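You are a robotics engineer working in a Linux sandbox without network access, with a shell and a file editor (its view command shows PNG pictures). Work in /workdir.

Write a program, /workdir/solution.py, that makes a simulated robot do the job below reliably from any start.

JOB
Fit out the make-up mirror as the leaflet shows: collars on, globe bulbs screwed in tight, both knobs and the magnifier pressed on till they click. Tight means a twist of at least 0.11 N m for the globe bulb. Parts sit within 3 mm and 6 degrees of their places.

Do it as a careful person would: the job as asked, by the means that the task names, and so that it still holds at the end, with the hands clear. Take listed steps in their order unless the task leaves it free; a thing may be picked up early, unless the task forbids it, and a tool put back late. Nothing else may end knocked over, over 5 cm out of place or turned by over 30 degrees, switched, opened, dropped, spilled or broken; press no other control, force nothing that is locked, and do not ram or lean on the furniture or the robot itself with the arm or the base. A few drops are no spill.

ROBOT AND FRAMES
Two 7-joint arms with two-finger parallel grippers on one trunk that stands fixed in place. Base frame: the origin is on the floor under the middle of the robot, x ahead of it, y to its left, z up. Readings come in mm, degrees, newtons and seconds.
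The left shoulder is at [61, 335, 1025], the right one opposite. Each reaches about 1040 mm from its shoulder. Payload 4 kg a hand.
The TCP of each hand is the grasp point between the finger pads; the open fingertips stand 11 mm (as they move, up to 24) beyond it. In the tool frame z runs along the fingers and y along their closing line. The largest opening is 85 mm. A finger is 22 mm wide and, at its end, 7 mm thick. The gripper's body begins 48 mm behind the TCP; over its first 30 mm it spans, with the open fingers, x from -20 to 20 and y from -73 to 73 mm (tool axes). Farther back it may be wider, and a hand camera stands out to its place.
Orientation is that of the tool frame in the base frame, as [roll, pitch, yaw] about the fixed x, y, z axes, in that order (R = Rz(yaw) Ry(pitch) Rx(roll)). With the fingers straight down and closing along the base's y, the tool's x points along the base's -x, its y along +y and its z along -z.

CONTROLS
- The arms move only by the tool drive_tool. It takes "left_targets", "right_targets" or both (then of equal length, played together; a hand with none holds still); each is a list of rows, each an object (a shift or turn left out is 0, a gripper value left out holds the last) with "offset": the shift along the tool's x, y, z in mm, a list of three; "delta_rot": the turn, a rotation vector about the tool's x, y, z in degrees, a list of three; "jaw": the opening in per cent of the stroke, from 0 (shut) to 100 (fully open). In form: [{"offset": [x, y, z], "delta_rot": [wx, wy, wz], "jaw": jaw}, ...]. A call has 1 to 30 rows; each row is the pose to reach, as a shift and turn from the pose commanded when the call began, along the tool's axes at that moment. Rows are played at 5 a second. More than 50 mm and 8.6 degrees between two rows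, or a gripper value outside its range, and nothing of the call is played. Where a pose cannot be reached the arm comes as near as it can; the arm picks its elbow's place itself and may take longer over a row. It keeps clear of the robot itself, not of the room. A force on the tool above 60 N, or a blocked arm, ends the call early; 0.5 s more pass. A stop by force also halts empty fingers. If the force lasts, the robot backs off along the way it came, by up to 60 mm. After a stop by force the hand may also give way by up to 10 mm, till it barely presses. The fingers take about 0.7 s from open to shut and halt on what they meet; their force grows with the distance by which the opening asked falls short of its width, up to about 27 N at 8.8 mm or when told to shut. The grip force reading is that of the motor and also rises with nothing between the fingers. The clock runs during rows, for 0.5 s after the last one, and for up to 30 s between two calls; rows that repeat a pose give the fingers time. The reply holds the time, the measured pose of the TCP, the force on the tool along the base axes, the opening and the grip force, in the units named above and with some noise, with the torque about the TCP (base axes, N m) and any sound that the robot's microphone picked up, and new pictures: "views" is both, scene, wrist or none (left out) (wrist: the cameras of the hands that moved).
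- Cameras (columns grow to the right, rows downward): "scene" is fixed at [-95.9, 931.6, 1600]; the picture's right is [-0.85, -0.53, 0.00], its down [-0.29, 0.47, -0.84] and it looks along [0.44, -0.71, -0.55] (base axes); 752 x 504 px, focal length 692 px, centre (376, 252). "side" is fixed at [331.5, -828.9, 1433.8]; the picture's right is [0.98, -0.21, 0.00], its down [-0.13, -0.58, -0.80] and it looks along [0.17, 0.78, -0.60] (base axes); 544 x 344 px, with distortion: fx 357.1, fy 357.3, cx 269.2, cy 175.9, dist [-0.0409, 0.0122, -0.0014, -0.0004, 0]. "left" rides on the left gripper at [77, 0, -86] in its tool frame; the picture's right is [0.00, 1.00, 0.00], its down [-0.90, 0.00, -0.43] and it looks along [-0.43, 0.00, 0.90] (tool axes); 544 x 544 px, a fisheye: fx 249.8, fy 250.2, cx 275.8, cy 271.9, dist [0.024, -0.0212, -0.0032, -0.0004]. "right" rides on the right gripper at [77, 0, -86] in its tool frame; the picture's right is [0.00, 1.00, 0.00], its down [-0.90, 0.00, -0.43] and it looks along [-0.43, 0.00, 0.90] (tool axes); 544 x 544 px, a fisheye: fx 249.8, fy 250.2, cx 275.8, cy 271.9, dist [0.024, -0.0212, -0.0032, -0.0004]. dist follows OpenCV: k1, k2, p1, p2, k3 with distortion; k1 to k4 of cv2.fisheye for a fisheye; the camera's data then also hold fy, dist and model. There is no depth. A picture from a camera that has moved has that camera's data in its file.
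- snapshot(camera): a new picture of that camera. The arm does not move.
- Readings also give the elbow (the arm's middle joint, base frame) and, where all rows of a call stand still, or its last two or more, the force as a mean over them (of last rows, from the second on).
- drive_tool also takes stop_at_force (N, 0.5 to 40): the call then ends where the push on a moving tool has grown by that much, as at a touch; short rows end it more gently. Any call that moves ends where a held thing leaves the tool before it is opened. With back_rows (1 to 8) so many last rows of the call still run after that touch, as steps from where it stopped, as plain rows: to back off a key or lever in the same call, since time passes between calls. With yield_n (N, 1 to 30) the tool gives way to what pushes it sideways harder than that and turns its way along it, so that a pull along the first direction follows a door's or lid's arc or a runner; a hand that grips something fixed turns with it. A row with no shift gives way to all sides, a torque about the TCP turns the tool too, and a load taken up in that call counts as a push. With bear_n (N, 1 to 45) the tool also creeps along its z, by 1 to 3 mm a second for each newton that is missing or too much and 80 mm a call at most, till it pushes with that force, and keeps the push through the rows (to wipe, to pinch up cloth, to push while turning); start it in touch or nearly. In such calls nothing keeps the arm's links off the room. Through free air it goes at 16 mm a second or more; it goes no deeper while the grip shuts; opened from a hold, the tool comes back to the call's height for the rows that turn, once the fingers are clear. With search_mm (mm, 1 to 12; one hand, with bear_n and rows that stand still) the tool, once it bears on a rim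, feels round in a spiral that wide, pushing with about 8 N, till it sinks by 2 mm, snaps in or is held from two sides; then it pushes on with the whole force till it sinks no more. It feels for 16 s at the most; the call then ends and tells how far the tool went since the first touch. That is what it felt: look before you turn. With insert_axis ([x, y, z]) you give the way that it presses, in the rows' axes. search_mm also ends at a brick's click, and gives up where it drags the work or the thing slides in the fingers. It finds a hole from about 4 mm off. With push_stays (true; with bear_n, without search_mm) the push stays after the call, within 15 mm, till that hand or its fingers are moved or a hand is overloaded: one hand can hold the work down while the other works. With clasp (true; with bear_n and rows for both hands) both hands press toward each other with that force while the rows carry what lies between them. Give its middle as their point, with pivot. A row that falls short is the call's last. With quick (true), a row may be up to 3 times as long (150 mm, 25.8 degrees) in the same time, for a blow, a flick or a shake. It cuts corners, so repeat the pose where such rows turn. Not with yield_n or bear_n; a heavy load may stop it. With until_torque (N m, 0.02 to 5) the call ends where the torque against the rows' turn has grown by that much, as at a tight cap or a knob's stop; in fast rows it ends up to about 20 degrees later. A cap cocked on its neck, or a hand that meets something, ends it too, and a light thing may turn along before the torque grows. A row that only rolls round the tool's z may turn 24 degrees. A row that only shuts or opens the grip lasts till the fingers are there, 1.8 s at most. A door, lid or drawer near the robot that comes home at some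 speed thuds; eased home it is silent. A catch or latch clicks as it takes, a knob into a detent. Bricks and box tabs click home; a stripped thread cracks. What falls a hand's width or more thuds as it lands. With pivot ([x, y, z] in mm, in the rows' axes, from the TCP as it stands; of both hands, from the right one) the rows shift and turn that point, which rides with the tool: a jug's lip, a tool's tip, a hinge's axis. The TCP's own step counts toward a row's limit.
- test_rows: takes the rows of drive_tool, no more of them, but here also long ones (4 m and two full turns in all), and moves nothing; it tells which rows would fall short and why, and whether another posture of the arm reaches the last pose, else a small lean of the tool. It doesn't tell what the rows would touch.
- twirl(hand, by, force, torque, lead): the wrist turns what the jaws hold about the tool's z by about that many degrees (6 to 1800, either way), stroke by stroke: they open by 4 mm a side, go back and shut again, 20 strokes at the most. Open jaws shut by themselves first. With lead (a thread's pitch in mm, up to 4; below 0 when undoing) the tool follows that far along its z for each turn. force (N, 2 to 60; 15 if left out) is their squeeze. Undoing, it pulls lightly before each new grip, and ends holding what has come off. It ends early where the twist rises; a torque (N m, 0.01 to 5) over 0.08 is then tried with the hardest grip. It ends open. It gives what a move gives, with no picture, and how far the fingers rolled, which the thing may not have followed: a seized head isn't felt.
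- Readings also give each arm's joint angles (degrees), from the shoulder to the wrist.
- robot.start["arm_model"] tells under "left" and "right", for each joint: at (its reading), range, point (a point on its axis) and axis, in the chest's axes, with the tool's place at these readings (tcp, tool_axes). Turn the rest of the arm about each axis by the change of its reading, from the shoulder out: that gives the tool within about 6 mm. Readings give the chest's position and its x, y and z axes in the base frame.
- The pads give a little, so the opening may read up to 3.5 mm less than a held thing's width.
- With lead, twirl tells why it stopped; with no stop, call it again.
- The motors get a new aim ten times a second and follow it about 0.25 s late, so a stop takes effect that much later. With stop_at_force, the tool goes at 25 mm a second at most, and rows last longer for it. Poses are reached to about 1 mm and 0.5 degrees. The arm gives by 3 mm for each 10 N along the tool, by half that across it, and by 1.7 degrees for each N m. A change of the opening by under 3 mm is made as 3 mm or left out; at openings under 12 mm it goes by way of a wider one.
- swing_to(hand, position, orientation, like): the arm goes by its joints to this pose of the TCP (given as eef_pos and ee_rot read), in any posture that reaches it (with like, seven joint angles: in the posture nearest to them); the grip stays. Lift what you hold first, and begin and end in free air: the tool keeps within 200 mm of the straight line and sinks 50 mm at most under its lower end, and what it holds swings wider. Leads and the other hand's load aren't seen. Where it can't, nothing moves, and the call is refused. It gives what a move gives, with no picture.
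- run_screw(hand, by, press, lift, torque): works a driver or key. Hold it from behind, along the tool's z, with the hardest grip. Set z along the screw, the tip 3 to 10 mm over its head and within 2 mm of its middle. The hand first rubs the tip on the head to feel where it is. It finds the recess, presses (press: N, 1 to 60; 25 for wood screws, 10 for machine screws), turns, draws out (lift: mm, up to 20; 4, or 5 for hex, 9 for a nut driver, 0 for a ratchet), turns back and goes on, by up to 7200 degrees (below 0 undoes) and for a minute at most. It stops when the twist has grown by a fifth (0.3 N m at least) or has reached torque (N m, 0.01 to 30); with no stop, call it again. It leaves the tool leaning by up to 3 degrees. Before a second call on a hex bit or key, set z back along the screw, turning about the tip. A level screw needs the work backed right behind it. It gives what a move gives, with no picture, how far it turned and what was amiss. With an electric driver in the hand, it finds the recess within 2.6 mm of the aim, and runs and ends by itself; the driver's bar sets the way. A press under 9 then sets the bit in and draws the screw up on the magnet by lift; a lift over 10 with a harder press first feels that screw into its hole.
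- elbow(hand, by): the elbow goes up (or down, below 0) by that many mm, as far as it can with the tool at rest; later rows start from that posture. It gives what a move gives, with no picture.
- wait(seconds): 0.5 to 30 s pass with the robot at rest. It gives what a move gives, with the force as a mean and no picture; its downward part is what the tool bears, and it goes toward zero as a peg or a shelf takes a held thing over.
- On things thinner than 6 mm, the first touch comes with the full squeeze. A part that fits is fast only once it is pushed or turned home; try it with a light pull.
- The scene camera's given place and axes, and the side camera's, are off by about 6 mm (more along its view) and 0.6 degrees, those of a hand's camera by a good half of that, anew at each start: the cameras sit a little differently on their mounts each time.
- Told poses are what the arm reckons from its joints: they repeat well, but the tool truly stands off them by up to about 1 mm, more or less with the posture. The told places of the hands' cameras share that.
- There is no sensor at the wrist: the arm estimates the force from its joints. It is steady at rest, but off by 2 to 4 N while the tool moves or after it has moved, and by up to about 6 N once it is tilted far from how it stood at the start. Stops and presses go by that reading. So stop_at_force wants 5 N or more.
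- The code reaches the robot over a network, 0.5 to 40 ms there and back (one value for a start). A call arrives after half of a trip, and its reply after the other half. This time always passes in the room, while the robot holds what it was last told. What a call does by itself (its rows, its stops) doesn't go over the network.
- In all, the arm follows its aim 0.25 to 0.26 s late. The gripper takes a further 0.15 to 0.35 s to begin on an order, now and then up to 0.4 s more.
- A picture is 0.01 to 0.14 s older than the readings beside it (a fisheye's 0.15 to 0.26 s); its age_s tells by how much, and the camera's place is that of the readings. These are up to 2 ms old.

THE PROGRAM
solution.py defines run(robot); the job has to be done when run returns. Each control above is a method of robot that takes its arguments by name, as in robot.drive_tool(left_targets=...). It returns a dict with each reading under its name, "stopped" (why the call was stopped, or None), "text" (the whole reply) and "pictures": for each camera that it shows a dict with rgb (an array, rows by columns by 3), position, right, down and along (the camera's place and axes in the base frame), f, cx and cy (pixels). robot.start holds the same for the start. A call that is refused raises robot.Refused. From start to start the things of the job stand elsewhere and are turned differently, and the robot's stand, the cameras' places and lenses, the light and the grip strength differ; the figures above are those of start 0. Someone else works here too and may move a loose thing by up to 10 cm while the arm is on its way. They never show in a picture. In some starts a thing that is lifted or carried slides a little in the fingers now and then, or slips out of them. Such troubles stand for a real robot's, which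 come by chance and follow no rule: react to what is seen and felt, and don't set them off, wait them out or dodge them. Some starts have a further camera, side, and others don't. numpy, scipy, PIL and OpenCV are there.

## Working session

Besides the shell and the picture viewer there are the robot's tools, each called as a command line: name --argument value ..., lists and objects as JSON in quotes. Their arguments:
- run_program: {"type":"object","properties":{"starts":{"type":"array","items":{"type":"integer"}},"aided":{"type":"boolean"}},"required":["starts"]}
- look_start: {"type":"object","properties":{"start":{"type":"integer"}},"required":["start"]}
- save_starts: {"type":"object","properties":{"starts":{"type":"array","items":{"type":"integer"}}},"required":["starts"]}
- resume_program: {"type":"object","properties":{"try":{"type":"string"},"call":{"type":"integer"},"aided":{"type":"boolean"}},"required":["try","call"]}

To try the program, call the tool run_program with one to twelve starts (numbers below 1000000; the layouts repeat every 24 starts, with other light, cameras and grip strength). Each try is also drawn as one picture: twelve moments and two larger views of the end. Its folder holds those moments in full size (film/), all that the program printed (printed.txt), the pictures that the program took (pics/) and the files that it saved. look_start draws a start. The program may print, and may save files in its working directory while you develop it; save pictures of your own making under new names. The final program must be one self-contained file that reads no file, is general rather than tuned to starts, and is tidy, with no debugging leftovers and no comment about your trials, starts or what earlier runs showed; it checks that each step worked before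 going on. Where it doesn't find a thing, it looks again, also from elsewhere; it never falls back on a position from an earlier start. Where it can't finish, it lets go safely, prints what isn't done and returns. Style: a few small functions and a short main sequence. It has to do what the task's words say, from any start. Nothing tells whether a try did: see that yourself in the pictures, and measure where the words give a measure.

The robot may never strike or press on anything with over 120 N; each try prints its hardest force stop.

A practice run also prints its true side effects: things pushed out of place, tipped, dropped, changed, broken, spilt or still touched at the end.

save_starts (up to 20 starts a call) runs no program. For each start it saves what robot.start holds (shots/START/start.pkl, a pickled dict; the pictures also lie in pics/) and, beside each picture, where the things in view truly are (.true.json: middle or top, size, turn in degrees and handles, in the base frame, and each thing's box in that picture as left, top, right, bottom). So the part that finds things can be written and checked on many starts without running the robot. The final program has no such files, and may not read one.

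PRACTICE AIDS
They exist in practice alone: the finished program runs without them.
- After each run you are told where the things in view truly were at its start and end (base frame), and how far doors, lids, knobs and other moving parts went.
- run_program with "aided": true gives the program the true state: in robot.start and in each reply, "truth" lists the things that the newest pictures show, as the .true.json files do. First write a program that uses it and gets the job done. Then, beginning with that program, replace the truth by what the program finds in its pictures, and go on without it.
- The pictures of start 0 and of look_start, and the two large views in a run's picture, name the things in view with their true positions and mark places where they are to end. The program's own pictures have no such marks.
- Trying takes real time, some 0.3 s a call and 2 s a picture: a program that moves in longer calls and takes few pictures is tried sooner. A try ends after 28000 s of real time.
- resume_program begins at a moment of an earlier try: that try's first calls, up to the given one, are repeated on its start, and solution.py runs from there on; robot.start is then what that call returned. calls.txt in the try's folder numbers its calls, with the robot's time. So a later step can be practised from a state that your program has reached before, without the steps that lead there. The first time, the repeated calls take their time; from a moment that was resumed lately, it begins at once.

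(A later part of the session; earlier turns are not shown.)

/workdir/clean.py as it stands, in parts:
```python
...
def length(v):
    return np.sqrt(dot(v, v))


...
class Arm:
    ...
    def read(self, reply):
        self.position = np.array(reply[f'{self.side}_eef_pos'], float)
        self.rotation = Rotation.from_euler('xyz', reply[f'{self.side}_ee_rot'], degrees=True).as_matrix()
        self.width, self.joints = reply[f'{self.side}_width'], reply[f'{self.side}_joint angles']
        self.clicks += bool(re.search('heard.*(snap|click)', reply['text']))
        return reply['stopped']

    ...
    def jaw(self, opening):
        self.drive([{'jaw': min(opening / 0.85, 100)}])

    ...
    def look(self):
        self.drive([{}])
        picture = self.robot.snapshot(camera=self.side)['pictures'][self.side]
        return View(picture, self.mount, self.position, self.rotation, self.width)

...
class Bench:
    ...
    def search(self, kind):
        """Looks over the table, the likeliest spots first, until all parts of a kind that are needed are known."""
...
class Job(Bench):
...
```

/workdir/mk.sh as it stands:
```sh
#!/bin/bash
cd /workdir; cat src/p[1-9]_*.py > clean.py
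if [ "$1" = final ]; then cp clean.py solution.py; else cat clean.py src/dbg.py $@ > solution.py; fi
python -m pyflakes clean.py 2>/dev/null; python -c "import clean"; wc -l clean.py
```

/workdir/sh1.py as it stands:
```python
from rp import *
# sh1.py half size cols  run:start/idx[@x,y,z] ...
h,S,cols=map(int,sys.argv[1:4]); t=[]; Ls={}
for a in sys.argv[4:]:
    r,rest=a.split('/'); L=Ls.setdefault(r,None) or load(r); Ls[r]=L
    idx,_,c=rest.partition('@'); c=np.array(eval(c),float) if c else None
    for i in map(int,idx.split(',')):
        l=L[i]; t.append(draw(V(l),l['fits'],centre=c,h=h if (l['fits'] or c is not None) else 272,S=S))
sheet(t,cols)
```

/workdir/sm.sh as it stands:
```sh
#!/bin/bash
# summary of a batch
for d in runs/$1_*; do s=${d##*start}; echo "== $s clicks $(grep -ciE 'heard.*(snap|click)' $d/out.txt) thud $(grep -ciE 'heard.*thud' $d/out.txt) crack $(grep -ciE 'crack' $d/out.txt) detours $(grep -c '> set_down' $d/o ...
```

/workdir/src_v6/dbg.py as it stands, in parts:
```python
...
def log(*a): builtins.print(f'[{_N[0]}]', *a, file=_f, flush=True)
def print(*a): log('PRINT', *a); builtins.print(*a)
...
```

run_program --starts '[20012,20013,20014,20015,20016,20017,20018,20019,20020,20021,20022,20023]'

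```text
start 20012: the program ran to its end; ended at 1886 s after 1138 calls; force stops 0; side effects: none; picture: runs/035_start20012/film.png
truly, at the start (base frame, mm): make-up mirror middle [725.0, -30.0, 827.0], turned -90.0 degrees; brass collar middle [615.0, 185.0, 811.0], turned -90.0 degrees; brass collar middle [615.0, 250.0, 811.0], turned -90.0 degrees; brass collar middle [680.0, 185.0, 811.0], turned -90.0 degrees; brass collar middle [680.0, 250.0, 811.0], turned -90.0 degrees; brass collar middle [745.0, 185.0, 811.0], turned -90.0 degrees; brass collar middle [775.0, 263.0, 811.0], turned -171.0 degrees; globe bulb middle [623.0, -269.0, 841.0], turned -90.0 degrees; globe bulb middle [676.0, -220.0, 826.0], turned 103.0 degrees; globe bulb middle [747.0, -269.0, 841.0], turned -90.0 degrees; globe bulb middle [600.0, -379.0, 826.0], turned -47.0 degrees; globe bulb middle [707.0, -450.0, 817.0], turned -164.0 degrees; globe bulb middle [756.0, -390.0, 822.0], turned -177.0 degrees; dimmer knob middle [752.0, 374.0, 812.0], turned -97.0 degrees; dimmer knob middle [719.0, 326.0, 814.0], turned -10.0 degrees; spot magnifier middle [659.0, 370.0, 814.0], turned -6.0 degrees
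truly, at the end (base frame, mm): make-up mirror middle [727.0, -32.0, 827.0], turned -90.0 degrees; brass collar middle [672.0, 86.0, 839.0], turned -90.0 degrees; brass collar middle [672.0, -149.0, 839.0], turned -117.0 degrees; brass collar middle [746.0, 86.0, 839.0], turned -97.0 degrees; brass collar middle [746.0, -149.0, 839.0], turned -117.0 degrees; brass collar middle [821.0, 86.0, 839.0], turned -98.0 degrees; brass collar middle [822.0, -150.0, 839.0], turned 167.0 degrees; globe bulb middle [746.0, 86.0, 867.0], turned 112.0 degrees; globe bulb middle [747.0, -150.0, 867.0], turned 114.0 degrees; globe bulb middle [821.0, 87.0, 867.0], turned 113.0 degrees; globe bulb middle [671.0, 86.0, 867.0], turned 12.0 degrees; globe bulb middle [822.0, -149.0, 867.0], turned 163.0 degrees; globe bulb middle [672.0, -150.0, 867.0], turned 41.0 degrees; dimmer knob middle [626.0, 30.0, 842.0], turned -158.0 degrees; dimmer knob middle [627.0, -94.0, 842.0], turned -87.0 degrees; spot magnifier middle [629.0, -32.0, 843.0], turned -33.0 degrees

start 20013: the program ran to its end; ended at 1900 s after 1149 calls; force stops 0; side effects: none; picture: runs/035_start20013/film.png
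truly, at the start (base frame, mm): make-up mirror middle [725.0, -80.0, 827.0], turned -90.0 degrees; brass collar middle [615.0, 135.0, 811.0], turned -90.0 degrees; brass collar middle [615.0, 200.0, 811.0], turned -90.0 degrees; brass collar middle [680.0, 135.0, 811.0], turned -90.0 degrees; brass collar middle [680.0, 200.0, 811.0], turned -90.0 degrees; brass collar middle [780.0, 131.0, 811.0], turned 15.0 degrees; brass collar middle [745.0, 200.0, 811.0], turned -90.0 degrees; globe bulb middle [623.0, -319.0, 841.0], turned -90.0 degrees; globe bulb middle [677.0, -261.0, 822.0], turned 125.0 degrees; globe bulb middle [755.0, -269.0, 827.0], turned 139.0 degrees; globe bulb middle [608.0, -452.0, 822.0], turned -81.0 degrees; globe bulb middle [735.0, -471.0, 822.0], turned -122.0 degrees; globe bulb middle [747.0, -381.0, 841.0], turned -90.0 degrees; dimmer knob middle [572.0, 322.0, 812.0], turned 127.0 degrees; dimmer knob middle [755.0, 270.0, 814.0], turned -90.0 degrees; spot magnifier middle [687.0, 297.0, 815.0], turned 161.0 degrees
truly, at the end (base frame, mm): make-up mirror middle [727.0, -82.0, 827.0], turned -90.0 degrees; brass collar middle [673.0, 36.0, 839.0], turned -101.0 degrees; brass collar middle [672.0, -199.0, 839.0], turned -118.0 degrees; brass collar middle [747.0, 36.0, 839.0], turned -91.0 degrees; brass collar middle [746.0, -199.0, 839.0], turned -120.0 degrees; brass collar middle [822.0, 36.0, 839.0], turned 15.0 degrees; brass collar middle [821.0, -199.0, 839.0], turned -120.0 degrees; globe bulb middle [822.0, 36.0, 867.0], turned 124.0 degrees; globe bulb middle [747.0, -200.0, 867.0], turned 6.0 degrees; globe bulb middle [822.0, -200.0, 867.0], turned -37.0 degrees; globe bulb middle [672.0, 36.0, 867.0], turned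 -38.0 degrees; globe bulb middle [672.0, -200.0, 867.0], turned 49.0 degrees; globe bulb middle [747.0, 36.0, 867.0], turned 122.0 degrees; dimmer knob middle [627.0, -20.0, 842.0], turned 86.0 degrees; dimmer knob middle [627.0, -144.0, 842.0], turned -139.0 degrees; spot magnifier middle [629.0, -82.0, 843.0], turned 120.0 degrees

start 20014: the program ran to its end; ended at 1804 s after 1127 calls; force stops 0; side effects: none; picture: runs/035_start20014/film.png
truly, at the start (base frame, mm): make-up mirror middle [675.0, 70.0, 827.0], turned -90.0 degrees; brass collar middle [565.0, 285.0, 811.0], turned -90.0 degrees; brass collar middle [565.0, 350.0, 811.0], turned -90.0 degrees; brass collar middle [663.0, 296.0, 811.0], turned -81.0 degrees; brass collar middle [615.0, 359.0, 811.0], turned 93.0 degrees; brass collar middle [724.0, 259.0, 811.0], turned 22.0 degrees; brass collar middle [695.0, 350.0, 811.0], turned -90.0 degrees; globe bulb middle [573.0, -169.0, 841.0], turned -90.0 degrees; globe bulb middle [635.0, -169.0, 841.0], turned -90.0 degrees; globe bulb middle [697.0, -169.0, 841.0], turned -90.0 degrees; globe bulb middle [629.0, -279.0, 821.0], turned -32.0 degrees; globe bulb middle [716.0, -302.0, 822.0], turned -138.0 degrees; globe bulb middle [527.0, -326.0, 818.0], turned -178.0 degrees; dimmer knob middle [521.0, 439.0, 814.0], turned -124.0 degrees; dimmer knob middle [705.0, 420.0, 814.0], turned -90.0 degrees; spot magnifier middle [597.0, 425.0, 815.0], turned 110.0 degrees
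truly, at the end (base frame, mm): make-up mirror middle [677.0, 68.0, 827.0], turned -90.0 degrees; brass collar middle [621.0, 185.0, 839.0], turned -88.0 degrees; brass collar middle [623.0, -51.0, 839.0], turned -119.0 degrees; brass collar middle [695.0, 186.0, 839.0], turned -90.0 degrees; brass collar middle [697.0, -50.0, 839.0], turned 64.0 degrees; brass collar middle [770.0, 186.0, 839.0], turned 63.0 degrees; brass collar middle [772.0, -49.0, 839.0], turned -119.0 degrees; globe bulb middle [621.0, 186.0, 867.0], turned 115.0 degrees; globe bulb middle [696.0, 186.0, 867.0], turned 115.0 degrees; globe bulb middle [771.0, 187.0, 867.0], turned 134.0 degrees; globe bulb middle [698.0, -50.0, 867.0], turned -35.0 degrees; globe bulb middle [773.0, -49.0, 867.0], turned 32.0 degrees; globe bulb middle [623.0, -50.0, 867.0], turned 75.0 degrees; dimmer knob middle [576.0, 129.0, 842.0], turned 166.0 degrees; dimmer knob middle [577.0, 5.0, 842.0], turned 180.0 degrees; spot magnifier middle [579.0, 67.0, 843.0], turned 69.0 degrees

start 20015: the program ran to its end; ended at 1769 s after 1092 calls; force stops 0; side effects: none; picture: runs/035_start20015/film.png
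truly, at the start (base frame, mm): make-up mirror middle [675.0, -130.0, 827.0], turned -90.0 degrees; brass collar middle [565.0, 85.0, 811.0], turned -90.0 degrees; brass collar middle [565.0, 150.0, 811.0], turned -90.0 degrees; brass collar middle [630.0, 85.0, 811.0], turned -90.0 degrees; brass collar middle [720.0, 204.0, 811.0], turned 176.0 degrees; brass collar middle [715.0, 75.0, 811.0], turned 79.0 degrees; brass collar middle [695.0, 150.0, 811.0], turned -90.0 degrees; globe bulb middle [573.0, -369.0, 841.0], turned -90.0 degrees; globe bulb middle [635.0, -369.0, 841.0], turned -90.0 degrees; globe bulb middle [697.0, -369.0, 841.0], turned -90.0 degrees; globe bulb middle [717.0, -494.0, 822.0], turned 153.0 degrees; globe bulb middle [636.0, -488.0, 822.0], turned 160.0 degrees; globe bulb middle [558.0, -493.0, 821.0], turned 160.0 degrees; dimmer knob middle [574.0, 253.0, 814.0], turned -136.0 degrees; dimmer knob middle [706.0, 269.0, 813.0], turned -34.0 degrees; spot magnifier middle [639.0, 250.0, 815.0], turned 84.0 degrees
truly, at the end (base frame, mm): make-up mirror middle [677.0, -131.0, 827.0], turned -90.0 degrees; brass collar middle [621.0, -14.0, 839.0], turned -90.0 degrees; brass collar middle [697.0, -249.0, 839.0], turned -111.0 degrees; brass collar middle [696.0, -13.0, 839.0], turned -101.0 degrees; brass collar middle [622.0, -249.0, 839.0], turned 137.0 degrees; brass collar middle [771.0, -12.0, 839.0], turned 70.0 degrees; brass collar middle [772.0, -248.0, 839.0], turned -110.0 degrees; globe bulb middle [621.0, -13.0, 867.0], turned 124.0 degrees; globe bulb middle [696.0, -13.0, 867.0], turned 125.0 degrees; globe bulb middle [771.0, -13.0, 867.0], turned 115.0 degrees; globe bulb middle [772.0, -249.0, 867.0], turned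 -1.0 degrees; globe bulb middle [622.0, -249.0, 867.0], turned -24.0 degrees; globe bulb middle [697.0, -249.0, 867.0], turned 17.0 degrees; dimmer knob middle [577.0, -193.0, 842.0], turned 174.0 degrees; dimmer knob middle [576.0, -69.0, 842.0], turned -117.0 degrees; spot magnifier middle [579.0, -131.0, 843.0], turned 55.0 degrees

start 20016: the program ran to its end; ended at 1684 s after 1062 calls; force stops 0; side effects: none; picture: runs/035_start20016/film.png
truly, at the start (base frame, mm): make-up mirror middle [625.0, 20.0, 827.0], turned -90.0 degrees; brass collar middle [515.0, 235.0, 811.0], turned -90.0 degrees; brass collar middle [515.0, 300.0, 811.0], turned -90.0 degrees; brass collar middle [580.0, 235.0, 811.0], turned -90.0 degrees; brass collar middle [580.0, 300.0, 811.0], turned -90.0 degrees; brass collar middle [638.0, 250.0, 811.0], turned -137.0 degrees; brass collar middle [651.0, 314.0, 811.0], turned 26.0 degrees; globe bulb middle [523.0, -219.0, 841.0], turned -90.0 degrees; globe bulb middle [585.0, -219.0, 841.0], turned -90.0 degrees; globe bulb middle [647.0, -219.0, 841.0], turned -90.0 degrees; globe bulb middle [606.0, -435.0, 817.0], turned 28.0 degrees; globe bulb middle [585.0, -281.0, 841.0], turned -90.0 degrees; globe bulb middle [510.0, -442.0, 817.0], turned 137.0 degrees; dimmer knob middle [526.0, 414.0, 814.0], turned -123.0 degrees; dimmer knob middle [655.0, 370.0, 814.0], turned -90.0 degrees; spot magnifier middle [582.0, 370.0, 815.0], turned -90.0 degrees
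truly, at the end (base frame, mm): make-up mirror middle [625.0, 19.0, 827.0], turned -90.0 degrees; brass collar middle [571.0, 138.0, 839.0], turned -100.0 degrees; brass collar middle [570.0, -99.0, 839.0], turned -130.0 degrees; brass collar middle [646.0, 137.0, 839.0], turned -100.0 degrees; brass collar middle [645.0, -98.0, 839.0], turned -130.0 degrees; brass collar middle [721.0, 136.0, 839.0], turned -147.0 degrees; brass collar middle [719.0, -99.0, 839.0], turned -4.0 degrees; globe bulb middle [570.0, 137.0, 867.0], turned 124.0 degrees; globe bulb middle [645.0, 137.0, 867.0], turned 135.0 degrees; globe bulb middle [720.0, 137.0, 867.0], turned 124.0 degrees; globe bulb middle [645.0, -99.0, 867.0], turned -81.0 degrees; globe bulb middle [720.0, -99.0, 867.0], turned 103.0 degrees; globe bulb middle [570.0, -99.0, 867.0], turned -61.0 degrees; dimmer knob middle [525.0, 82.0, 842.0], turned 176.0 degrees; dimmer knob middle [525.0, -42.0, 842.0], turned -170.0 degrees; spot magnifier middle [527.0, 20.0, 843.0], turned -120.0 degrees

start 20017: the program ran to its end; ended at 1766 s after 1098 calls; force stops 0; side effects: none; picture: runs/035_start20017/film.png
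truly, at the start (base frame, mm): make-up mirror middle [725.0, -80.0, 827.0], turned -90.0 degrees; brass collar middle [615.0, 135.0, 811.0], turned -90.0 degrees; brass collar middle [615.0, 200.0, 811.0], turned -90.0 degrees; brass collar middle [680.0, 135.0, 811.0], turned -90.0 degrees; brass collar middle [673.0, 190.0, 811.0], turned 92.0 degrees; brass collar middle [759.0, 112.0, 811.0], turned -35.0 degrees; brass collar middle [745.0, 200.0, 811.0], turned -90.0 degrees; globe bulb middle [667.0, -259.0, 822.0], turned 127.0 degrees; globe bulb middle [685.0, -319.0, 841.0], turned -90.0 degrees; globe bulb middle [747.0, -319.0, 841.0], turned -90.0 degrees; globe bulb middle [707.0, -490.0, 817.0], turned -149.0 degrees; globe bulb middle [685.0, -381.0, 841.0], turned -90.0 degrees; globe bulb middle [653.0, -447.0, 822.0], turned 10.0 degrees; dimmer knob middle [768.0, 324.0, 811.0], turned -8.0 degrees; dimmer knob middle [755.0, 270.0, 814.0], turned -90.0 degrees; spot magnifier middle [682.0, 270.0, 815.0], turned -90.0 degrees
truly, at the end (base frame, mm): make-up mirror middle [727.0, -81.0, 827.0], turned -90.0 degrees; brass collar middle [672.0, 37.0, 839.0], turned -102.0 degrees; brass collar middle [672.0, -200.0, 839.0], turned -118.0 degrees; brass collar middle [747.0, 37.0, 839.0], turned -80.0 degrees; brass collar middle [747.0, -199.0, 839.0], turned 63.0 degrees; brass collar middle [822.0, 36.0, 839.0], turned -35.0 degrees; brass collar middle [823.0, -199.0, 839.0], turned -116.0 degrees; globe bulb middle [672.0, -199.0, 867.0], turned -14.0 degrees; globe bulb middle [747.0, 37.0, 867.0], turned 163.0 degrees; globe bulb middle [822.0, 37.0, 867.0], turned 124.0 degrees; globe bulb middle [747.0, -199.0, 867.0], turned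 92.0 degrees; globe bulb middle [672.0, 37.0, 867.0], turned 122.0 degrees; globe bulb middle [822.0, -199.0, 867.0], turned -7.0 degrees; dimmer knob middle [627.0, -19.0, 842.0], turned -54.0 degrees; dimmer knob middle [627.0, -143.0, 842.0], turned -168.0 degrees; spot magnifier middle [629.0, -81.0, 843.0], turned -121.0 degrees

start 20018: the program ran to its end; ended at 1789 s after 1102 calls; force stops 0; side effects: none; picture: runs/035_start20018/film.png
truly, at the start (base frame, mm): make-up mirror middle [673.0, -74.0, 827.0], turned -90.0 degrees; brass collar middle [562.0, 141.0, 811.0], turned -90.0 degrees; brass collar middle [562.0, 206.0, 811.0], turned -90.0 degrees; brass collar middle [627.0, 141.0, 811.0], turned -90.0 degrees; brass collar middle [627.0, 206.0, 811.0], turned -90.0 degrees; brass collar middle [692.0, 141.0, 811.0], turned -90.0 degrees; brass collar middle [692.0, 206.0, 811.0], turned -90.0 degrees; globe bulb middle [571.0, -313.0, 841.0], turned -90.0 degrees; globe bulb middle [633.0, -313.0, 841.0], turned -90.0 degrees; globe bulb middle [695.0, -313.0, 841.0], turned -90.0 degrees; globe bulb middle [530.0, -423.0, 820.0], turned 166.0 degrees; globe bulb middle [654.0, -452.0, 822.0], turned 23.0 degrees; globe bulb middle [695.0, -375.0, 841.0], turned -90.0 degrees; dimmer knob middle [626.0, 326.0, 812.0], turned -81.0 degrees; dimmer knob middle [708.0, 290.0, 814.0], turned 43.0 degrees; spot magnifier middle [629.0, 276.0, 815.0], turned -90.0 degrees
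truly, at the end (base frame, mm): make-up mirror middle [673.0, -72.0, 827.0], turned -90.0 degrees; brass collar middle [618.0, 46.0, 839.0], turned -100.0 degrees; brass collar middle [618.0, -190.0, 839.0], turned -118.0 degrees; brass collar middle [693.0, 46.0, 839.0], turned -91.0 degrees; brass collar middle [694.0, -190.0, 839.0], turned -119.0 degrees; brass collar middle [767.0, 46.0, 839.0], turned -94.0 degrees; brass collar middle [768.0, -190.0, 839.0], turned -112.0 degrees; globe bulb middle [617.0, 45.0, 867.0], turned 125.0 degrees; globe bulb middle [692.0, 46.0, 867.0], turned 123.0 degrees; globe bulb middle [767.0, 46.0, 867.0], turned 165.0 degrees; globe bulb middle [618.0, -191.0, 867.0], turned 7.0 degrees; globe bulb middle [693.0, -190.0, 867.0], turned -1.0 degrees; globe bulb middle [768.0, -190.0, 867.0], turned 104.0 degrees; dimmer knob middle [572.0, -11.0, 842.0], turned -130.0 degrees; dimmer knob middle [573.0, -135.0, 842.0], turned -38.0 degrees; spot magnifier middle [575.0, -73.0, 843.0], turned -90.0 degrees

start 20019: the program ran to its end; ended at 5447 s after 4478 calls; force stops 0; side effects: none; picture: runs/035_start20019/film.png
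truly, at the start (base frame, mm): make-up mirror middle [725.0, -80.0, 827.0], turned -90.0 degrees; brass collar middle [615.0, 135.0, 811.0], turned -90.0 degrees; brass collar middle [615.0, 200.0, 811.0], turned -90.0 degrees; brass collar middle [680.0, 135.0, 811.0], turned -90.0 degrees; brass collar middle [680.0, 200.0, 811.0], turned -90.0 degrees; brass collar middle [782.0, 119.0, 811.0], turned -16.0 degrees; brass collar middle [745.0, 200.0, 811.0], turned -90.0 degrees; globe bulb middle [623.0, -319.0, 841.0], turned -90.0 degrees; globe bulb middle [685.0, -319.0, 841.0], turned -90.0 degrees; globe bulb middle [764.0, -271.0, 821.0], turned 31.0 degrees; globe bulb middle [607.0, -526.0, 817.0], turned -120.0 degrees; globe bulb middle [685.0, -381.0, 841.0], turned -90.0 degrees; globe bulb middle [754.0, -466.0, 822.0], turned -66.0 degrees; dimmer knob middle [564.0, 216.0, 812.0], turned -109.0 degrees; dimmer knob middle [754.0, 253.0, 814.0], turned 0.0 degrees; spot magnifier middle [654.0, 293.0, 815.0], turned 74.0 degrees
truly, at the end (base frame, mm): make-up mirror middle [725.0, -80.0, 827.0], turned -90.0 degrees; brass collar middle [671.0, 38.0, 839.0], turned -103.0 degrees; brass collar middle [669.0, -198.0, 839.0], turned -119.0 degrees; brass collar middle [746.0, 37.0, 839.0], turned -92.0 degrees; brass collar middle [744.0, -198.0, 839.0], turned -118.0 degrees; brass collar middle [821.0, 37.0, 839.0], turned -15.0 degrees; brass collar middle [819.0, -198.0, 839.0], turned -118.0 degrees; globe bulb middle [745.0, 38.0, 867.0], turned 124.0 degrees; globe bulb middle [820.0, 37.0, 867.0], turned 123.0 degrees; globe bulb middle [792.0, -268.0, 821.0], turned 29.0 degrees; globe bulb middle [820.0, -199.0, 867.0], turned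 -134.0 degrees; globe bulb middle [670.0, 38.0, 867.0], turned 122.0 degrees; globe bulb middle [745.0, -198.0, 867.0], turned -129.0 degrees; dimmer knob middle [625.0, -142.0, 842.0], turned -151.0 degrees; dimmer knob middle [625.0, -18.0, 842.0], turned -42.0 degrees; spot magnifier middle [627.0, -80.0, 843.0], turned 34.0 degrees
Stopped: no bulb lies where it can be gripped. Not done: bulb

start 20020: the program ran to its end; ended at 1673 s after 1053 calls; force stops 0; side effects: none; picture: runs/035_start20020/film.png
truly, at the start (base frame, mm): make-up mirror middle [725.0, 20.0, 827.0], turned -90.0 degrees; brass collar middle [615.0, 235.0, 811.0], turned -90.0 degrees; brass collar middle [615.0, 300.0, 811.0], turned -90.0 degrees; brass collar middle [680.0, 235.0, 811.0], turned -90.0 degrees; brass collar middle [680.0, 300.0, 811.0], turned -90.0 degrees; brass collar middle [735.0, 259.0, 811.0], turned 86.0 degrees; brass collar middle [754.0, 419.0, 811.0], turned 45.0 degrees; globe bulb middle [623.0, -219.0, 841.0], turned -90.0 degrees; globe bulb middle [685.0, -219.0, 841.0], turned -90.0 degrees; globe bulb middle [747.0, -219.0, 841.0], turned -90.0 degrees; globe bulb middle [623.0, -281.0, 841.0], turned -90.0 degrees; globe bulb middle [690.0, -347.0, 821.0], turned 134.0 degrees; globe bulb middle [619.0, -360.0, 821.0], turned 156.0 degrees; dimmer knob middle [561.0, 288.0, 811.0], turned -98.0 degrees; dimmer knob middle [758.0, 350.0, 814.0], turned 39.0 degrees; spot magnifier middle [664.0, 419.0, 814.0], turned -74.0 degrees
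truly, at the end (base frame, mm): make-up mirror middle [724.0, 19.0, 827.0], turned -90.0 degrees; brass collar middle [669.0, 138.0, 839.0], turned -99.0 degrees; brass collar middle [743.0, -99.0, 839.0], turned -120.0 degrees; brass collar middle [744.0, 137.0, 839.0], turned -100.0 degrees; brass collar middle [818.0, -98.0, 839.0], turned -120.0 degrees; brass collar middle [818.0, 137.0, 839.0], turned 86.0 degrees; brass collar middle [669.0, -99.0, 839.0], turned -4.0 degrees; globe bulb middle [669.0, 138.0, 867.0], turned 84.0 degrees; globe bulb middle [744.0, 137.0, 867.0], turned 112.0 degrees; globe bulb middle [819.0, 137.0, 867.0], turned 123.0 degrees; globe bulb middle [818.0, -99.0, 867.0], turned 102.0 degrees; globe bulb middle [743.0, -99.0, 867.0], turned -23.0 degrees; globe bulb middle [668.0, -98.0, 867.0], turned 28.0 degrees; dimmer knob middle [624.0, -42.0, 842.0], turned -167.0 degrees; dimmer knob middle [624.0, 82.0, 842.0], turned 37.0 degrees; spot magnifier middle [626.0, 20.0, 843.0], turned -115.0 degrees

start 20021: the program ran to its end; ended at 1868 s after 1159 calls; force stops 0; side effects: none; picture: runs/035_start20021/film.png
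truly, at the start (base frame, mm): make-up mirror middle [675.0, -30.0, 827.0], turned -90.0 degrees; brass collar middle [565.0, 185.0, 811.0], turned -90.0 degrees; brass collar middle [565.0, 250.0, 811.0], turned -90.0 degrees; brass collar middle [622.0, 195.0, 811.0], turned -170.0 degrees; brass collar middle [630.0, 250.0, 811.0], turned -90.0 degrees; brass collar middle [730.0, 225.0, 811.0], turned -176.0 degrees; brass collar middle [633.0, 368.0, 811.0], turned 126.0 degrees; globe bulb middle [573.0, -269.0, 841.0], turned -90.0 degrees; globe bulb middle [635.0, -269.0, 841.0], turned -90.0 degrees; globe bulb middle [708.0, -222.0, 827.0], turned 22.0 degrees; globe bulb middle [721.0, -409.0, 822.0], turned 148.0 degrees; globe bulb middle [579.0, -468.0, 817.0], turned -20.0 degrees; globe bulb middle [697.0, -331.0, 841.0], turned -90.0 degrees; dimmer knob middle [539.0, 298.0, 814.0], turned 134.0 degrees; dimmer knob middle [740.0, 270.0, 814.0], turned -9.0 degrees; spot magnifier middle [720.0, 341.0, 815.0], turned -167.0 degrees
truly, at the end (base frame, mm): make-up mirror middle [676.0, -32.0, 827.0], turned -90.0 degrees; brass collar middle [621.0, 86.0, 839.0], turned -91.0 degrees; brass collar middle [696.0, -149.0, 839.0], turned -118.0 degrees; brass collar middle [696.0, 87.0, 839.0], turned -139.0 degrees; brass collar middle [771.0, -149.0, 839.0], turned -105.0 degrees; brass collar middle [771.0, 86.0, 839.0], turned 174.0 degrees; brass collar middle [621.0, -150.0, 839.0], turned 65.0 degrees; globe bulb middle [696.0, 86.0, 867.0], turned 114.0 degrees; globe bulb middle [771.0, 86.0, 867.0], turned 110.0 degrees; globe bulb middle [621.0, -150.0, 867.0], turned 57.0 degrees; globe bulb middle [771.0, -150.0, 867.0], turned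 -7.0 degrees; globe bulb middle [696.0, -150.0, 867.0], turned -165.0 degrees; globe bulb middle [621.0, 86.0, 867.0], turned 133.0 degrees; dimmer knob middle [576.0, -94.0, 842.0], turned 77.0 degrees; dimmer knob middle [576.0, 30.0, 842.0], turned -49.0 degrees; spot magnifier middle [578.0, -32.0, 843.0], turned 153.0 degrees

start 20022: the program ran to its end; ended at 1830 s after 1113 calls; force stops 0; side effects: none; picture: runs/035_start20022/film.png
truly, at the start (base frame, mm): make-up mirror middle [625.0, -30.0, 827.0], turned -90.0 degrees; brass collar middle [515.0, 185.0, 811.0], turned -90.0 degrees; brass collar middle [515.0, 250.0, 811.0], turned -90.0 degrees; brass collar middle [580.0, 185.0, 811.0], turned -90.0 degrees; brass collar middle [580.0, 250.0, 811.0], turned -90.0 degrees; brass collar middle [663.0, 156.0, 811.0], turned 23.0 degrees; brass collar middle [663.0, 247.0, 811.0], turned 67.0 degrees; globe bulb middle [523.0, -269.0, 841.0], turned -90.0 degrees; globe bulb middle [585.0, -269.0, 841.0], turned -90.0 degrees; globe bulb middle [647.0, -269.0, 841.0], turned -90.0 degrees; globe bulb middle [523.0, -331.0, 841.0], turned -90.0 degrees; globe bulb middle [519.0, -406.0, 822.0], turned 135.0 degrees; globe bulb middle [653.0, -472.0, 817.0], turned -74.0 degrees; dimmer knob middle [491.0, 323.0, 814.0], turned -49.0 degrees; dimmer knob middle [642.0, 327.0, 814.0], turned 139.0 degrees; spot magnifier middle [582.0, 320.0, 815.0], turned -90.0 degrees
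truly, at the end (base frame, mm): make-up mirror middle [626.0, -30.0, 827.0], turned -90.0 degrees; brass collar middle [570.0, 88.0, 839.0], turned -101.0 degrees; brass collar middle [572.0, -149.0, 839.0], turned -118.0 degrees; brass collar middle [646.0, 87.0, 839.0], turned -91.0 degrees; brass collar middle [646.0, -149.0, 839.0], turned -119.0 degrees; brass collar middle [720.0, 88.0, 839.0], turned 74.0 degrees; brass collar middle [721.0, -148.0, 839.0], turned 37.0 degrees; globe bulb middle [571.0, 88.0, 867.0], turned 133.0 degrees; globe bulb middle [646.0, 88.0, 867.0], turned 122.0 degrees; globe bulb middle [721.0, 88.0, 867.0], turned 114.0 degrees; globe bulb middle [721.0, -148.0, 867.0], turned 113.0 degrees; globe bulb middle [646.0, -148.0, 867.0], turned 40.0 degrees; globe bulb middle [571.0, -148.0, 867.0], turned -150.0 degrees; dimmer knob middle [526.0, -92.0, 842.0], turned -129.0 degrees; dimmer knob middle [526.0, 32.0, 842.0], turned 88.0 degrees; spot magnifier middle [528.0, -30.0, 843.0], turned -135.0 degrees

start 20023: the program ran to its end; ended at 1942 s after 1170 calls; force stops 0; side effects: none; picture: runs/035_start20023/film.png
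truly, at the start (base frame, mm): make-up mirror middle [725.0, 20.0, 827.0], turned -90.0 degrees; brass collar middle [615.0, 235.0, 811.0], turned -90.0 degrees; brass collar middle [615.0, 300.0, 811.0], turned -90.0 degrees; brass collar middle [687.0, 217.0, 811.0], turned 171.0 degrees; brass collar middle [680.0, 300.0, 811.0], turned -90.0 degrees; brass collar middle [745.0, 235.0, 811.0], turned -90.0 degrees; brass collar middle [745.0, 300.0, 811.0], turned -90.0 degrees; globe bulb middle [620.0, -168.0, 826.0], turned 86.0 degrees; globe bulb middle [685.0, -219.0, 841.0], turned -90.0 degrees; globe bulb middle [747.0, -219.0, 841.0], turned -90.0 degrees; globe bulb middle [623.0, -281.0, 841.0], turned -90.0 degrees; globe bulb middle [715.0, -358.0, 822.0], turned -31.0 degrees; globe bulb middle [607.0, -356.0, 822.0], turned 138.0 degrees; dimmer knob middle [608.0, 420.0, 812.0], turned -16.0 degrees; dimmer knob middle [783.0, 398.0, 814.0], turned -53.0 degrees; spot magnifier middle [682.0, 370.0, 815.0], turned -90.0 degrees
truly, at the end (base frame, mm): make-up mirror middle [724.0, 20.0, 827.0], turned -90.0 degrees; brass collar middle [669.0, 138.0, 839.0], turned -99.0 degrees; brass collar middle [669.0, -98.0, 839.0], turned -130.0 degrees; brass collar middle [745.0, 137.0, 839.0], turned 161.0 degrees; brass collar middle [743.0, -98.0, 839.0], turned -121.0 degrees; brass collar middle [819.0, 137.0, 839.0], turned -89.0 degrees; brass collar middle [819.0, -98.0, 839.0], turned -125.0 degrees; globe bulb middle [669.0, -98.0, 867.0], turned -15.0 degrees; globe bulb middle [744.0, 138.0, 867.0], turned 113.0 degrees; globe bulb middle [819.0, 138.0, 867.0], turned 123.0 degrees; globe bulb middle [669.0, 138.0, 867.0], turned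 122.0 degrees; globe bulb middle [744.0, -98.0, 867.0], turned -21.0 degrees; globe bulb middle [819.0, -98.0, 867.0], turned 24.0 degrees; dimmer knob middle [624.0, -42.0, 842.0], turned -109.0 degrees; dimmer knob middle [624.0, 82.0, 842.0], turned 20.0 degrees; spot magnifier middle [626.0, 20.0, 843.0], turned -120.0 degrees
```

```bash
cd /workdir; ./sm.sh 035 | cut -c1-150; grep -E '> (pick|set_down|recover)|TROUBLE|refine pick' runs/035_start20019/out.txt | grep -A14 -m1 -E 'pick \(<bulb \[ 7[5-9][0-9. ]* -2[5-8]' | cut -c1-210
```

```text
== 20012 clicks 3 thud 0 crack 0 detours 2 turned 909 930 911 921 916 910  
== 20013 clicks 3 thud 0 crack 0 detours 3 turned 904 913 901 903 901 908  
== 20014 clicks 3 thud 0 crack 0 detours 0 turned 909 909 903 913 920 906  
     [63] TROUBLE the magnifier is no longer where it was
== 20015 clicks 3 thud 0 crack 0 detours 1 turned 905 947 909 903 908 903  
== 20016 clicks 3 thud 0 crack 0 detours 0 turned 908 912 906 905 909 908  
== 20017 clicks 3 thud 0 crack 0 detours 1 turned 903 909 906 918 906 906  
== 20018 clicks 3 thud 0 crack 0 detours 0 turned 904 901 902 911 901 906  
     [267] TROUBLE the left hand was stopped (stopped in row 3 (left hand): the held thing left the tool; the comma
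== 20019 clicks 3 thud 0 crack 0 detours 3 turned 921 910 906 905 905  
     [747] TROUBLE the bulb is not in the fingers
     [801] TROUBLE the bulb is not in the fingers
     [1450] TROUBLE no bulb lies where it can be gripped
     [1785] TROUBLE no bulb lies where it can be gripped
     [2122] TROUBLE no bulb lies where it can be gripped
     [2460] TROUBLE no bulb lies where it can be gripped
     [2791] TROUBLE no bulb lies where it can be gripped
     [3125] TROUBLE no bulb lies where it can be gripped
== 20020 clicks 3 thud 0 crack 0 detours 0 turned 909 912 907 911 911 907  
== 20021 clicks 3 thud 0 crack 0 detours 1 turned 918 904 901 913 905 907  
     [278] TROUBLE the left hand was stopped (stopped in row 3 (left hand): the held thing left the tool; the comma
== 20022 clicks 3 thud 0 crack 0 detours 0 turned 904 907 907 905 904 903  
     [136] TROUBLE the left hand was stopped (stopped in row 3 (left hand): the held thing left the tool; the comma
== 20023 clicks 3 thud 0 crack 0 detours 2 turned 923 911 909 910 909 915  
     [135] TROUBLE the left hand was stopped (stopped in row 2 (left hand): the held thing left the tool; the comma
[739] > pick (<bulb [ 752.5 -266.6  825. ] tilt 77 az 159 s 0.56>, right, <grip tilt 78 w 62 c 0.0>, R(lean 28 to 68 yaw 63), R(lean 15 to -43 yaw -48))
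[744]   refine pick  pic [83] <bulb [ 753.2 -266.9  825. ] tilt 77 az 159 s 0.50> moved [ 0.7 -0.3  0. ] 0.0 
[747] TROUBLE the bulb is not in the fingers
[747] > recover bulb(95, -118)
[793] > pick (<bulb [ 766.9 -265.7  825. ] tilt 76 az -160 s 0.55>, right, <grip tilt 78 w 60 c 8.4>, R(lean 30 to -70 yaw 104), R(lean 15 to -43 yaw -60))
[798]   refine pick  pic [93] <bulb [ 767.7 -266.1  825. ] tilt 76 az -160 s 0.49> moved [ 0.8 -0.4  0. ] 0.0 
[801] TROUBLE the bulb is not in the fingers
[801] > recover bulb(95, -118)
[1080] > pick (<bulb [ 742.2 -465.7  825. ] tilt 77 az 174 s 0.58>, right, <grip tilt -70 w 40 c 2.9>, R(lean 17 to -67 yaw -1), R(lean 16 to -73 yaw -139))
[1085]   refine pick  pic [153] <bulb [ 741.5 -465.8  825. ] tilt 77 az 174 s 0.47> moved [-0.7 -0.1  0. ] 0.0 
[1088] > set_down (<bulb [ 742.2 -465.7  825. ] tilt 77 az 174 s 0.58>, right, <grip tilt -70 w 40 c 2.9>, R(lean 17 to -67 yaw -1), R(lean 16 to -73 yaw -139)) ([ 681.7 -556.2  833.5], R(lean 16 to -73 yaw -13
[1113] > pick (<bulb [ 595.  -524.6  820. ] tilt 76 az 170 s 0.54>, right, <grip tilt -65 w 40 c 2.3>, R(lean 11 to -10 yaw -10), R(lean 19 to -87 yaw -140))
[1118]   refine pick  pic [158] <bulb [ 594.7 -525.   820. ] tilt 76 az 170 s 0.47> moved [-0.4 -0.4  0. ] 0.0 
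[1121] > set_down (<bulb [ 595.  -524.6  820. ] tilt 76 az 170 s 0.54>, right, <grip tilt -65 w 40 c 2.3>, R(lean 11 to -10 yaw -10), R(lean 19 to -87 yaw -140)) ([ 682.6 -555.4  833.4], R(lean 19 to -87 yaw -1
[1137] > pick (<bulb [ 682.4 -559.7  820. ] tilt 78 az 47 s 0.54>, right, <grip tilt 65 w 40 c 3.0>, R(lean 21 to -84 yaw 42), R(lean 65 to 10 yaw 10))
```

```bash
cd /workdir && awk -F'[][]' '$2>=739 && $2<=750 || $2>=797 && $2<=803' runs/035_start20019/out.txt | grep -vE '^\s|< |> ' | cut -c1-130; grep -E '<bulb \[ 7[5-9][0-9. ]* -2[5-8]' runs/035_start20019/out.txt | grep '^ ' | awk 'NR<9 || NR%15==0' | cut -c1-80; python sh1.py 90 330 4 035:20019/81,83,93@765,-268,825 035:20019/82,91,92,200,201@775,-268,825
```

```text
[740]    . drive r 1  t 1165.0 [635.6, -218.2, 944.6] w 74.5 F [ 0.5  0.5 -0.7] Mz 0.02 q [  0  34 -20  83  18  51 -19]
[741]    . drive r 10  t 1167.6 [761.3, -276.8, 944.9] w 74.5 F [-1.3  1.1 -0.9] Mz -0.21 q [-21  60 -46  45  13  72  59]
[742]    . drive r 3  t 1168.7 [760.6, -276.6, 878.8] w 74.5 F [-1.1  1.6  0.3] Mz -0.25 q [-23  64 -46  51  16  63  59]
[743]    . drive r 1  t 1169.4 [760.7, -276.5, 878.9] w 74.5 F [-1.   1.4  0.1] Mz -0.24 q [-23  64 -46  51  16  63  59]
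[745]    . drive r 2  t 1170.4 [761.3, -276.0, 858.8] w 74.5 F [-1.1  1.4 -0.3] Mz -0.17 q [-23  66 -46  52  16  62  60]
[746]    . drive r 20 {'stop_at_force': 10} t 1174.9 [761.4, -276.4, 834.0] w 74.5 F [-0.6  0.3  0.9] Mz -0.18 q [-23  67 -46  53 
[747]    . drive r 1  t 1176.3 [760.8, -276.4, 833.9] w 39.2 F [-1.3  1.3  0.3] Mz -0.33 q [-23  67 -45  53  16  59  60] !! stoppe
[747] TROUBLE the bulb is not in the fingers
[748]    . drive r 1  t 1177.4 [760.8, -276.5, 833.9] w 51.5 F [-1.9  1.7  0.1] Mz -0.42 q [-23  67 -45  53  16  59  60]
[749]    . drive r 3  t 1178.5 [760.4, -276.4, 880.1] w 51.5 F [-1.5  1.7 -0.8] Mz -0.35 q [-23  64 -46  51  15  64  59]
[750]    . drive r 1  t 1179.6 [760.6, -276.6, 879.1] w 85.1 F [-1.3  0.4 -0.3] Mz -0.29 q [-23  64 -46  51  15  63  59]
[797]    . drive r 1  t 1239.8 [774.9, -255.9, 879.3] w 72.5 F [ 1.1  0.7 -0.8] Mz -0.3 q [ 13  68 -22  31  50  86  77]
[799]    . drive r 2  t 1240.8 [773.9, -255.8, 859.6] w 72.5 F [-0.7 -0.3 -1.7] Mz -0.1 q [ 13  69 -22  33  50  84  76]
[800]    . drive r 20 {'stop_at_force': 10} t 1245.3 [774.5, -255.5, 833.4] w 72.5 F [ 0.5 -0.5 -0.8] Mz -0.1 q [ 13  70 -21  34  
[801]    . drive r 1  t 1247.2 [775.8, -252.7, 842.8] w 40.9 F [ 1.7  0.  -0.5] Mz -0.2 q [ 13  69 -21  35  50  82  74] !! stopped
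[801] TROUBLE the bulb is not in the fingers
[802]    . drive r 1  t 1248.2 [775.8, -252.4, 841.8] w 53.5 F [ 1.5 -1.2 -1.3] Mz -0.1 q [ 13  70 -21  35  50  81  74]
[803]    . drive r 3  t 1249.4 [775.7, -253.0, 887.0] w 53.5 F [ 0.4  0.  -0.4] Mz -0.2 q [ 14  67 -21  31  49  86  77]
      <bulb [ 752.2 -267.   825. ] tilt 77 az 159 s 0.53>
      <bulb [ 752.5 -266.5  825. ] tilt 77 az 159 s 0.54>
      <bulb [ 752.1 -266.5  825. ] tilt 77 az 159 s 0.51>
      <bulb [ 752.5 -266.6  825. ] tilt 77 az 159 s 0.56>
      <bulb [ 766.8 -265.7  825. ] tilt 77 az -161 s 0.54>
      <bulb [ 767.1 -265.7  825. ] tilt 79 az -160 s 0.47>
      <bulb [ 766.9 -265.7  825. ] tilt 76 az -160 s 0.55>
      <bulb [ 780.5 -268.7  825. ] tilt 71 az 180 s 0.59>
      <bulb [ 780.4 -268.6  825. ] tilt 71 az -180 s 0.57>
      <bulb [ 780.1 -268.5  825. ] tilt 71 az -180 s 0.58>
      <bulb [ 780.8 -268.4  825. ] tilt 73 az 179 s 0.58>
      <bulb [ 780.3 -268.6  825. ] tilt 70 az 180 s 0.55>
      <bulb [ 780.4 -268.7  825. ] tilt 72 az 179 s 0.57>
      <bulb [ 781.1 -268.5  825. ] tilt 73 az 179 s 0.53>
      <bulb [ 780.2 -268.2  825. ] tilt 70 az -179 s 0.54>
      <bulb [ 780.3 -268.3  825. ] tilt 71 az -179 s 0.57>
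```

View /workdir/v/a.png

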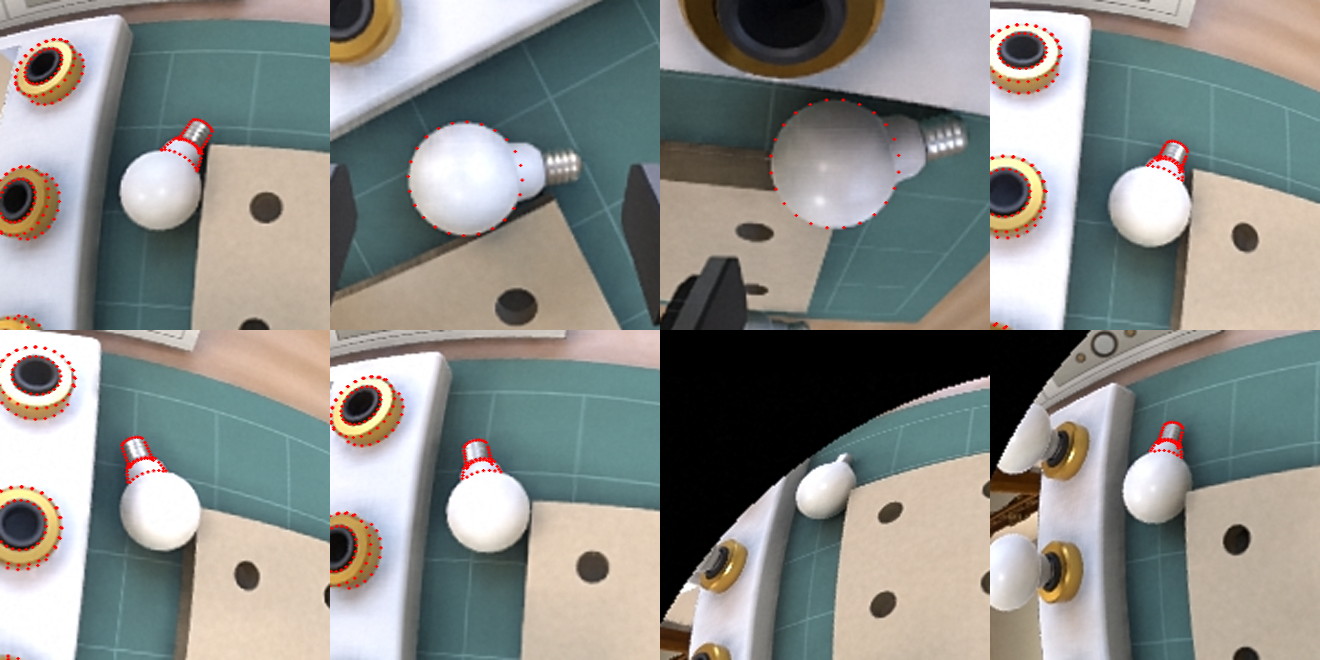

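```bash
cd /workdir && grep -E '^\[(747|801)\]    \.' runs/035_start20019/out.txt | sed 's/.*!!//' | cut -c1-330; python - <<'E'
import glob,re
for d in sorted(glob.glob('/workdir/runs/02[4568]_*')+glob.glob('/workdir/runs/035_*')):
    Ls=open(d+'/out.txt').read().split('\n')
    for i,l in enumerate(Ls):
        m=re.search(r'> pick \(<bulb \[([^\]]*)\] tilt (\d+) az (-?\d+).*?<grip tilt (-?\d+) w (\d+) c ([\d.]+)>, R\(lean (\d+) to (-?\d+)',l)
        if m and m[5]!='40':
            j=next(k for k in range(i,i+30) if "stop_at_force" in Ls[k]); w=re.search(r' w ([\d.]+)',Ls[j+1])[1]
            print(d[14:],int(d.split('start')[1])%24,m[1],'az',m[3],'grip',m[4],m[5],m[6],'lean',m[7],m[8],'->',w,'TROUBLE' if any('TROUBLE' in x for x in Ls[j:j+9]) else '')
E
```

```text
 stopped in row 1 (right hand): the held thing left the tool; the commanded pose is now the measured one
 stopped in row 1 (right hand): the held thing left the tool; the commanded pose is now the measured one
024_start217 1  677.9 -257.2  825.4 az 6 grip 90 62 0.0 lean 19 51 -> 63.7 
024_start219 3  752.8 -266.3  824.2 az 159 grip 78 62 0.0 lean 18 67 -> 64.9 
024_start223 7  629.2 -161.4  824.8 az 35 grip 90 13 1.0 lean 27 -79 -> 13.3 
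024_start224 8  511.9 -203.4  823.6 az -8 grip -78 62 0.0 lean 21 -95 -> 64.4 
024_start225 9  662.  -112.9  824.9 az 38 grip 90 13 1.0 lean 15 -108 -> 13.4 
024_start236 20  685.1 -212.3  825.1 az 42 grip 90 62 3.0 lean 8 -126 -> 63.6 
024_start237 21  688.  -259.5  825.6 az 6 grip 90 62 0.0 lean 14 23 -> 63.6 
026_start10009 1  679.4 -256.6  825.  az 6 grip 90 62 0.0 lean 19 52 -> 63.6 
026_start2001 9  663.  -113.3  825.  az 38 grip 90 13 1.0 lean 15 -110 -> 13.5 
026_start9008 8  512.4 -204.3  825.  az -9 grip -78 62 0.0 lean 20 -93 -> 64.8 
028_start20000 8  511.  -203.9  825.  az -9 grip -78 62 0.0 lean 21 -93 -> 64.5 
028_start20001 9  662.9 -112.4  825.  az 38 grip 90 13 1.0 lean 15 -106 -> 13.6 
035_start20012 20  685.3 -212.7  825.  az 42 grip 90 62 3.0 lean 8 -123 -> 63.6 
035_start20013 21  688.6 -259.9  825.  az 6 grip 90 62 0.0 lean 14 22 -> 63.5 
035_start20017 1  679.4 -257.1  825.  az 7 grip 90 62 0.0 lean 19 53 -> 63.6 
035_start20019 3  752.5 -266.6  825.  az 159 grip 78 62 0.0 lean 28 68 -> 39.2 TROUBLE
035_start20019 3  766.9 -265.7  825.  az -160 grip 78 60 8.4 lean 30 -70 -> 40.9 TROUBLE
035_start20023 7  629.7 -162.2  825.  az 35 grip 90 13 1.0 lean 18 -91 -> 13.4 
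```

```bash
cd /workdir && grep -nE '^74[4-8] ' runs/035_start20019/calls.txt | cut -c1-80; cat > ex13.py <<'E'

def _run(robot):
    job = Job(robot); a = job.right
    for w in (70, 66, 63, 60, 55, 48, 40, 30):
        a.jaw(w); a.look()
        t = min([t for t in _T[0] if 'bulb' in t['name']], key=lambda t: length(np.array(t['centre']) - a.position))
        log('STEP', w, a.width, t['centre'], t['tilt'], t['yaw'])
E
./mk.sh ex13.py
```

```text
744:744 1169.4 s snapshot
745:745 1170.4 s drive_tool
746:746 1174.9 s drive_tool
747:747 1176.3 s drive_tool
748:748 1177.4 s drive_tool
1079 clean.py
```

resume_program --try "035_start20019" --call 746 --aided true

```text
start 20019: the program ran to its end; ended at 1192 s after 24 calls; force stops 0; side effects: globe is still touched; picture: runs/036_start20019/film.png
truly, at the start (base frame, mm): make-up mirror middle [725.0, -80.0, 827.0], turned -90.0 degrees; brass collar middle [615.0, 135.0, 811.0], turned -90.0 degrees; brass collar middle [615.0, 200.0, 811.0], turned -90.0 degrees; brass collar middle [680.0, 135.0, 811.0], turned -90.0 degrees; brass collar middle [680.0, 200.0, 811.0], turned -90.0 degrees; brass collar middle [782.0, 119.0, 811.0], turned -16.0 degrees; brass collar middle [745.0, 200.0, 811.0], turned -90.0 degrees; globe bulb middle [623.0, -319.0, 841.0], turned -90.0 degrees; globe bulb middle [685.0, -319.0, 841.0], turned -90.0 degrees; globe bulb middle [764.0, -271.0, 821.0], turned 31.0 degrees; globe bulb middle [607.0, -526.0, 817.0], turned -120.0 degrees; globe bulb middle [685.0, -381.0, 841.0], turned -90.0 degrees; globe bulb middle [754.0, -466.0, 822.0], turned -66.0 degrees; dimmer knob middle [564.0, 216.0, 812.0], turned -109.0 degrees; dimmer knob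 middle [754.0, 253.0, 814.0], turned 0.0 degrees; spot magnifier middle [654.0, 293.0, 815.0], turned 74.0 degrees
truly, at the end (base frame, mm): make-up mirror middle [725.0, -80.0, 827.0], turned -90.0 degrees; brass collar middle [671.0, 38.0, 839.0], turned -103.0 degrees; brass collar middle [669.0, -198.0, 839.0], turned -119.0 degrees; brass collar middle [746.0, 37.0, 839.0], turned -92.0 degrees; brass collar middle [744.0, -198.0, 839.0], turned -118.0 degrees; brass collar middle [821.0, 38.0, 839.0], turned -15.0 degrees; brass collar middle [819.0, -198.0, 839.0], turned -117.0 degrees; globe bulb middle [745.0, 38.0, 867.0], turned 125.0 degrees; globe bulb middle [820.0, 38.0, 867.0], turned 123.0 degrees; globe bulb middle [777.0, -268.0, 822.0], turned 21.0 degrees; globe bulb middle [607.0, -526.0, 817.0], turned -120.0 degrees; globe bulb middle [670.0, 38.0, 867.0], turned 122.0 degrees; globe bulb middle [754.0, -466.0, 822.0], turned -66.0 degrees; dimmer knob middle [625.0, -142.0, 842.0], turned -150.0 degrees; dimmer knob middle [625.0, -18.0, 842.0], turned -42.0 degrees; spot magnifier middle [627.0, -80.0, 843.0], turned 34.0 degrees
```

```bash
cd /workdir && grep -E 'STEP|!!' runs/036_start20019/out.txt | sed 's/ q \[[^]]*\]//' | cut -c1-170; python sh1.py 130 330 4 036:20019/0,1,2,3,4,5,6,7@765,-268,822
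```

```text
[3] STEP 70 70.3 [764.0, -271.0, 821.0] 78 31.0
[6] STEP 66 66.4 [764.0, -271.0, 821.0] 78 31.0
[9] STEP 63 64.1 [764.0, -270.0, 821.0] 77 30.0
[12] STEP 60 60.8 [768.0, -270.0, 820.0] 72 24.0
[15] STEP 55 55.7 [770.0, -269.0, 820.0] 71 23.0
[18] STEP 48 49.3 [773.0, -268.0, 821.0] 71 25.0
[21] STEP 40 46.8 [775.0, -268.0, 821.0] 70 23.0
[24] STEP 30 44.0 [777.0, -268.0, 822.0] 68 21.0
```

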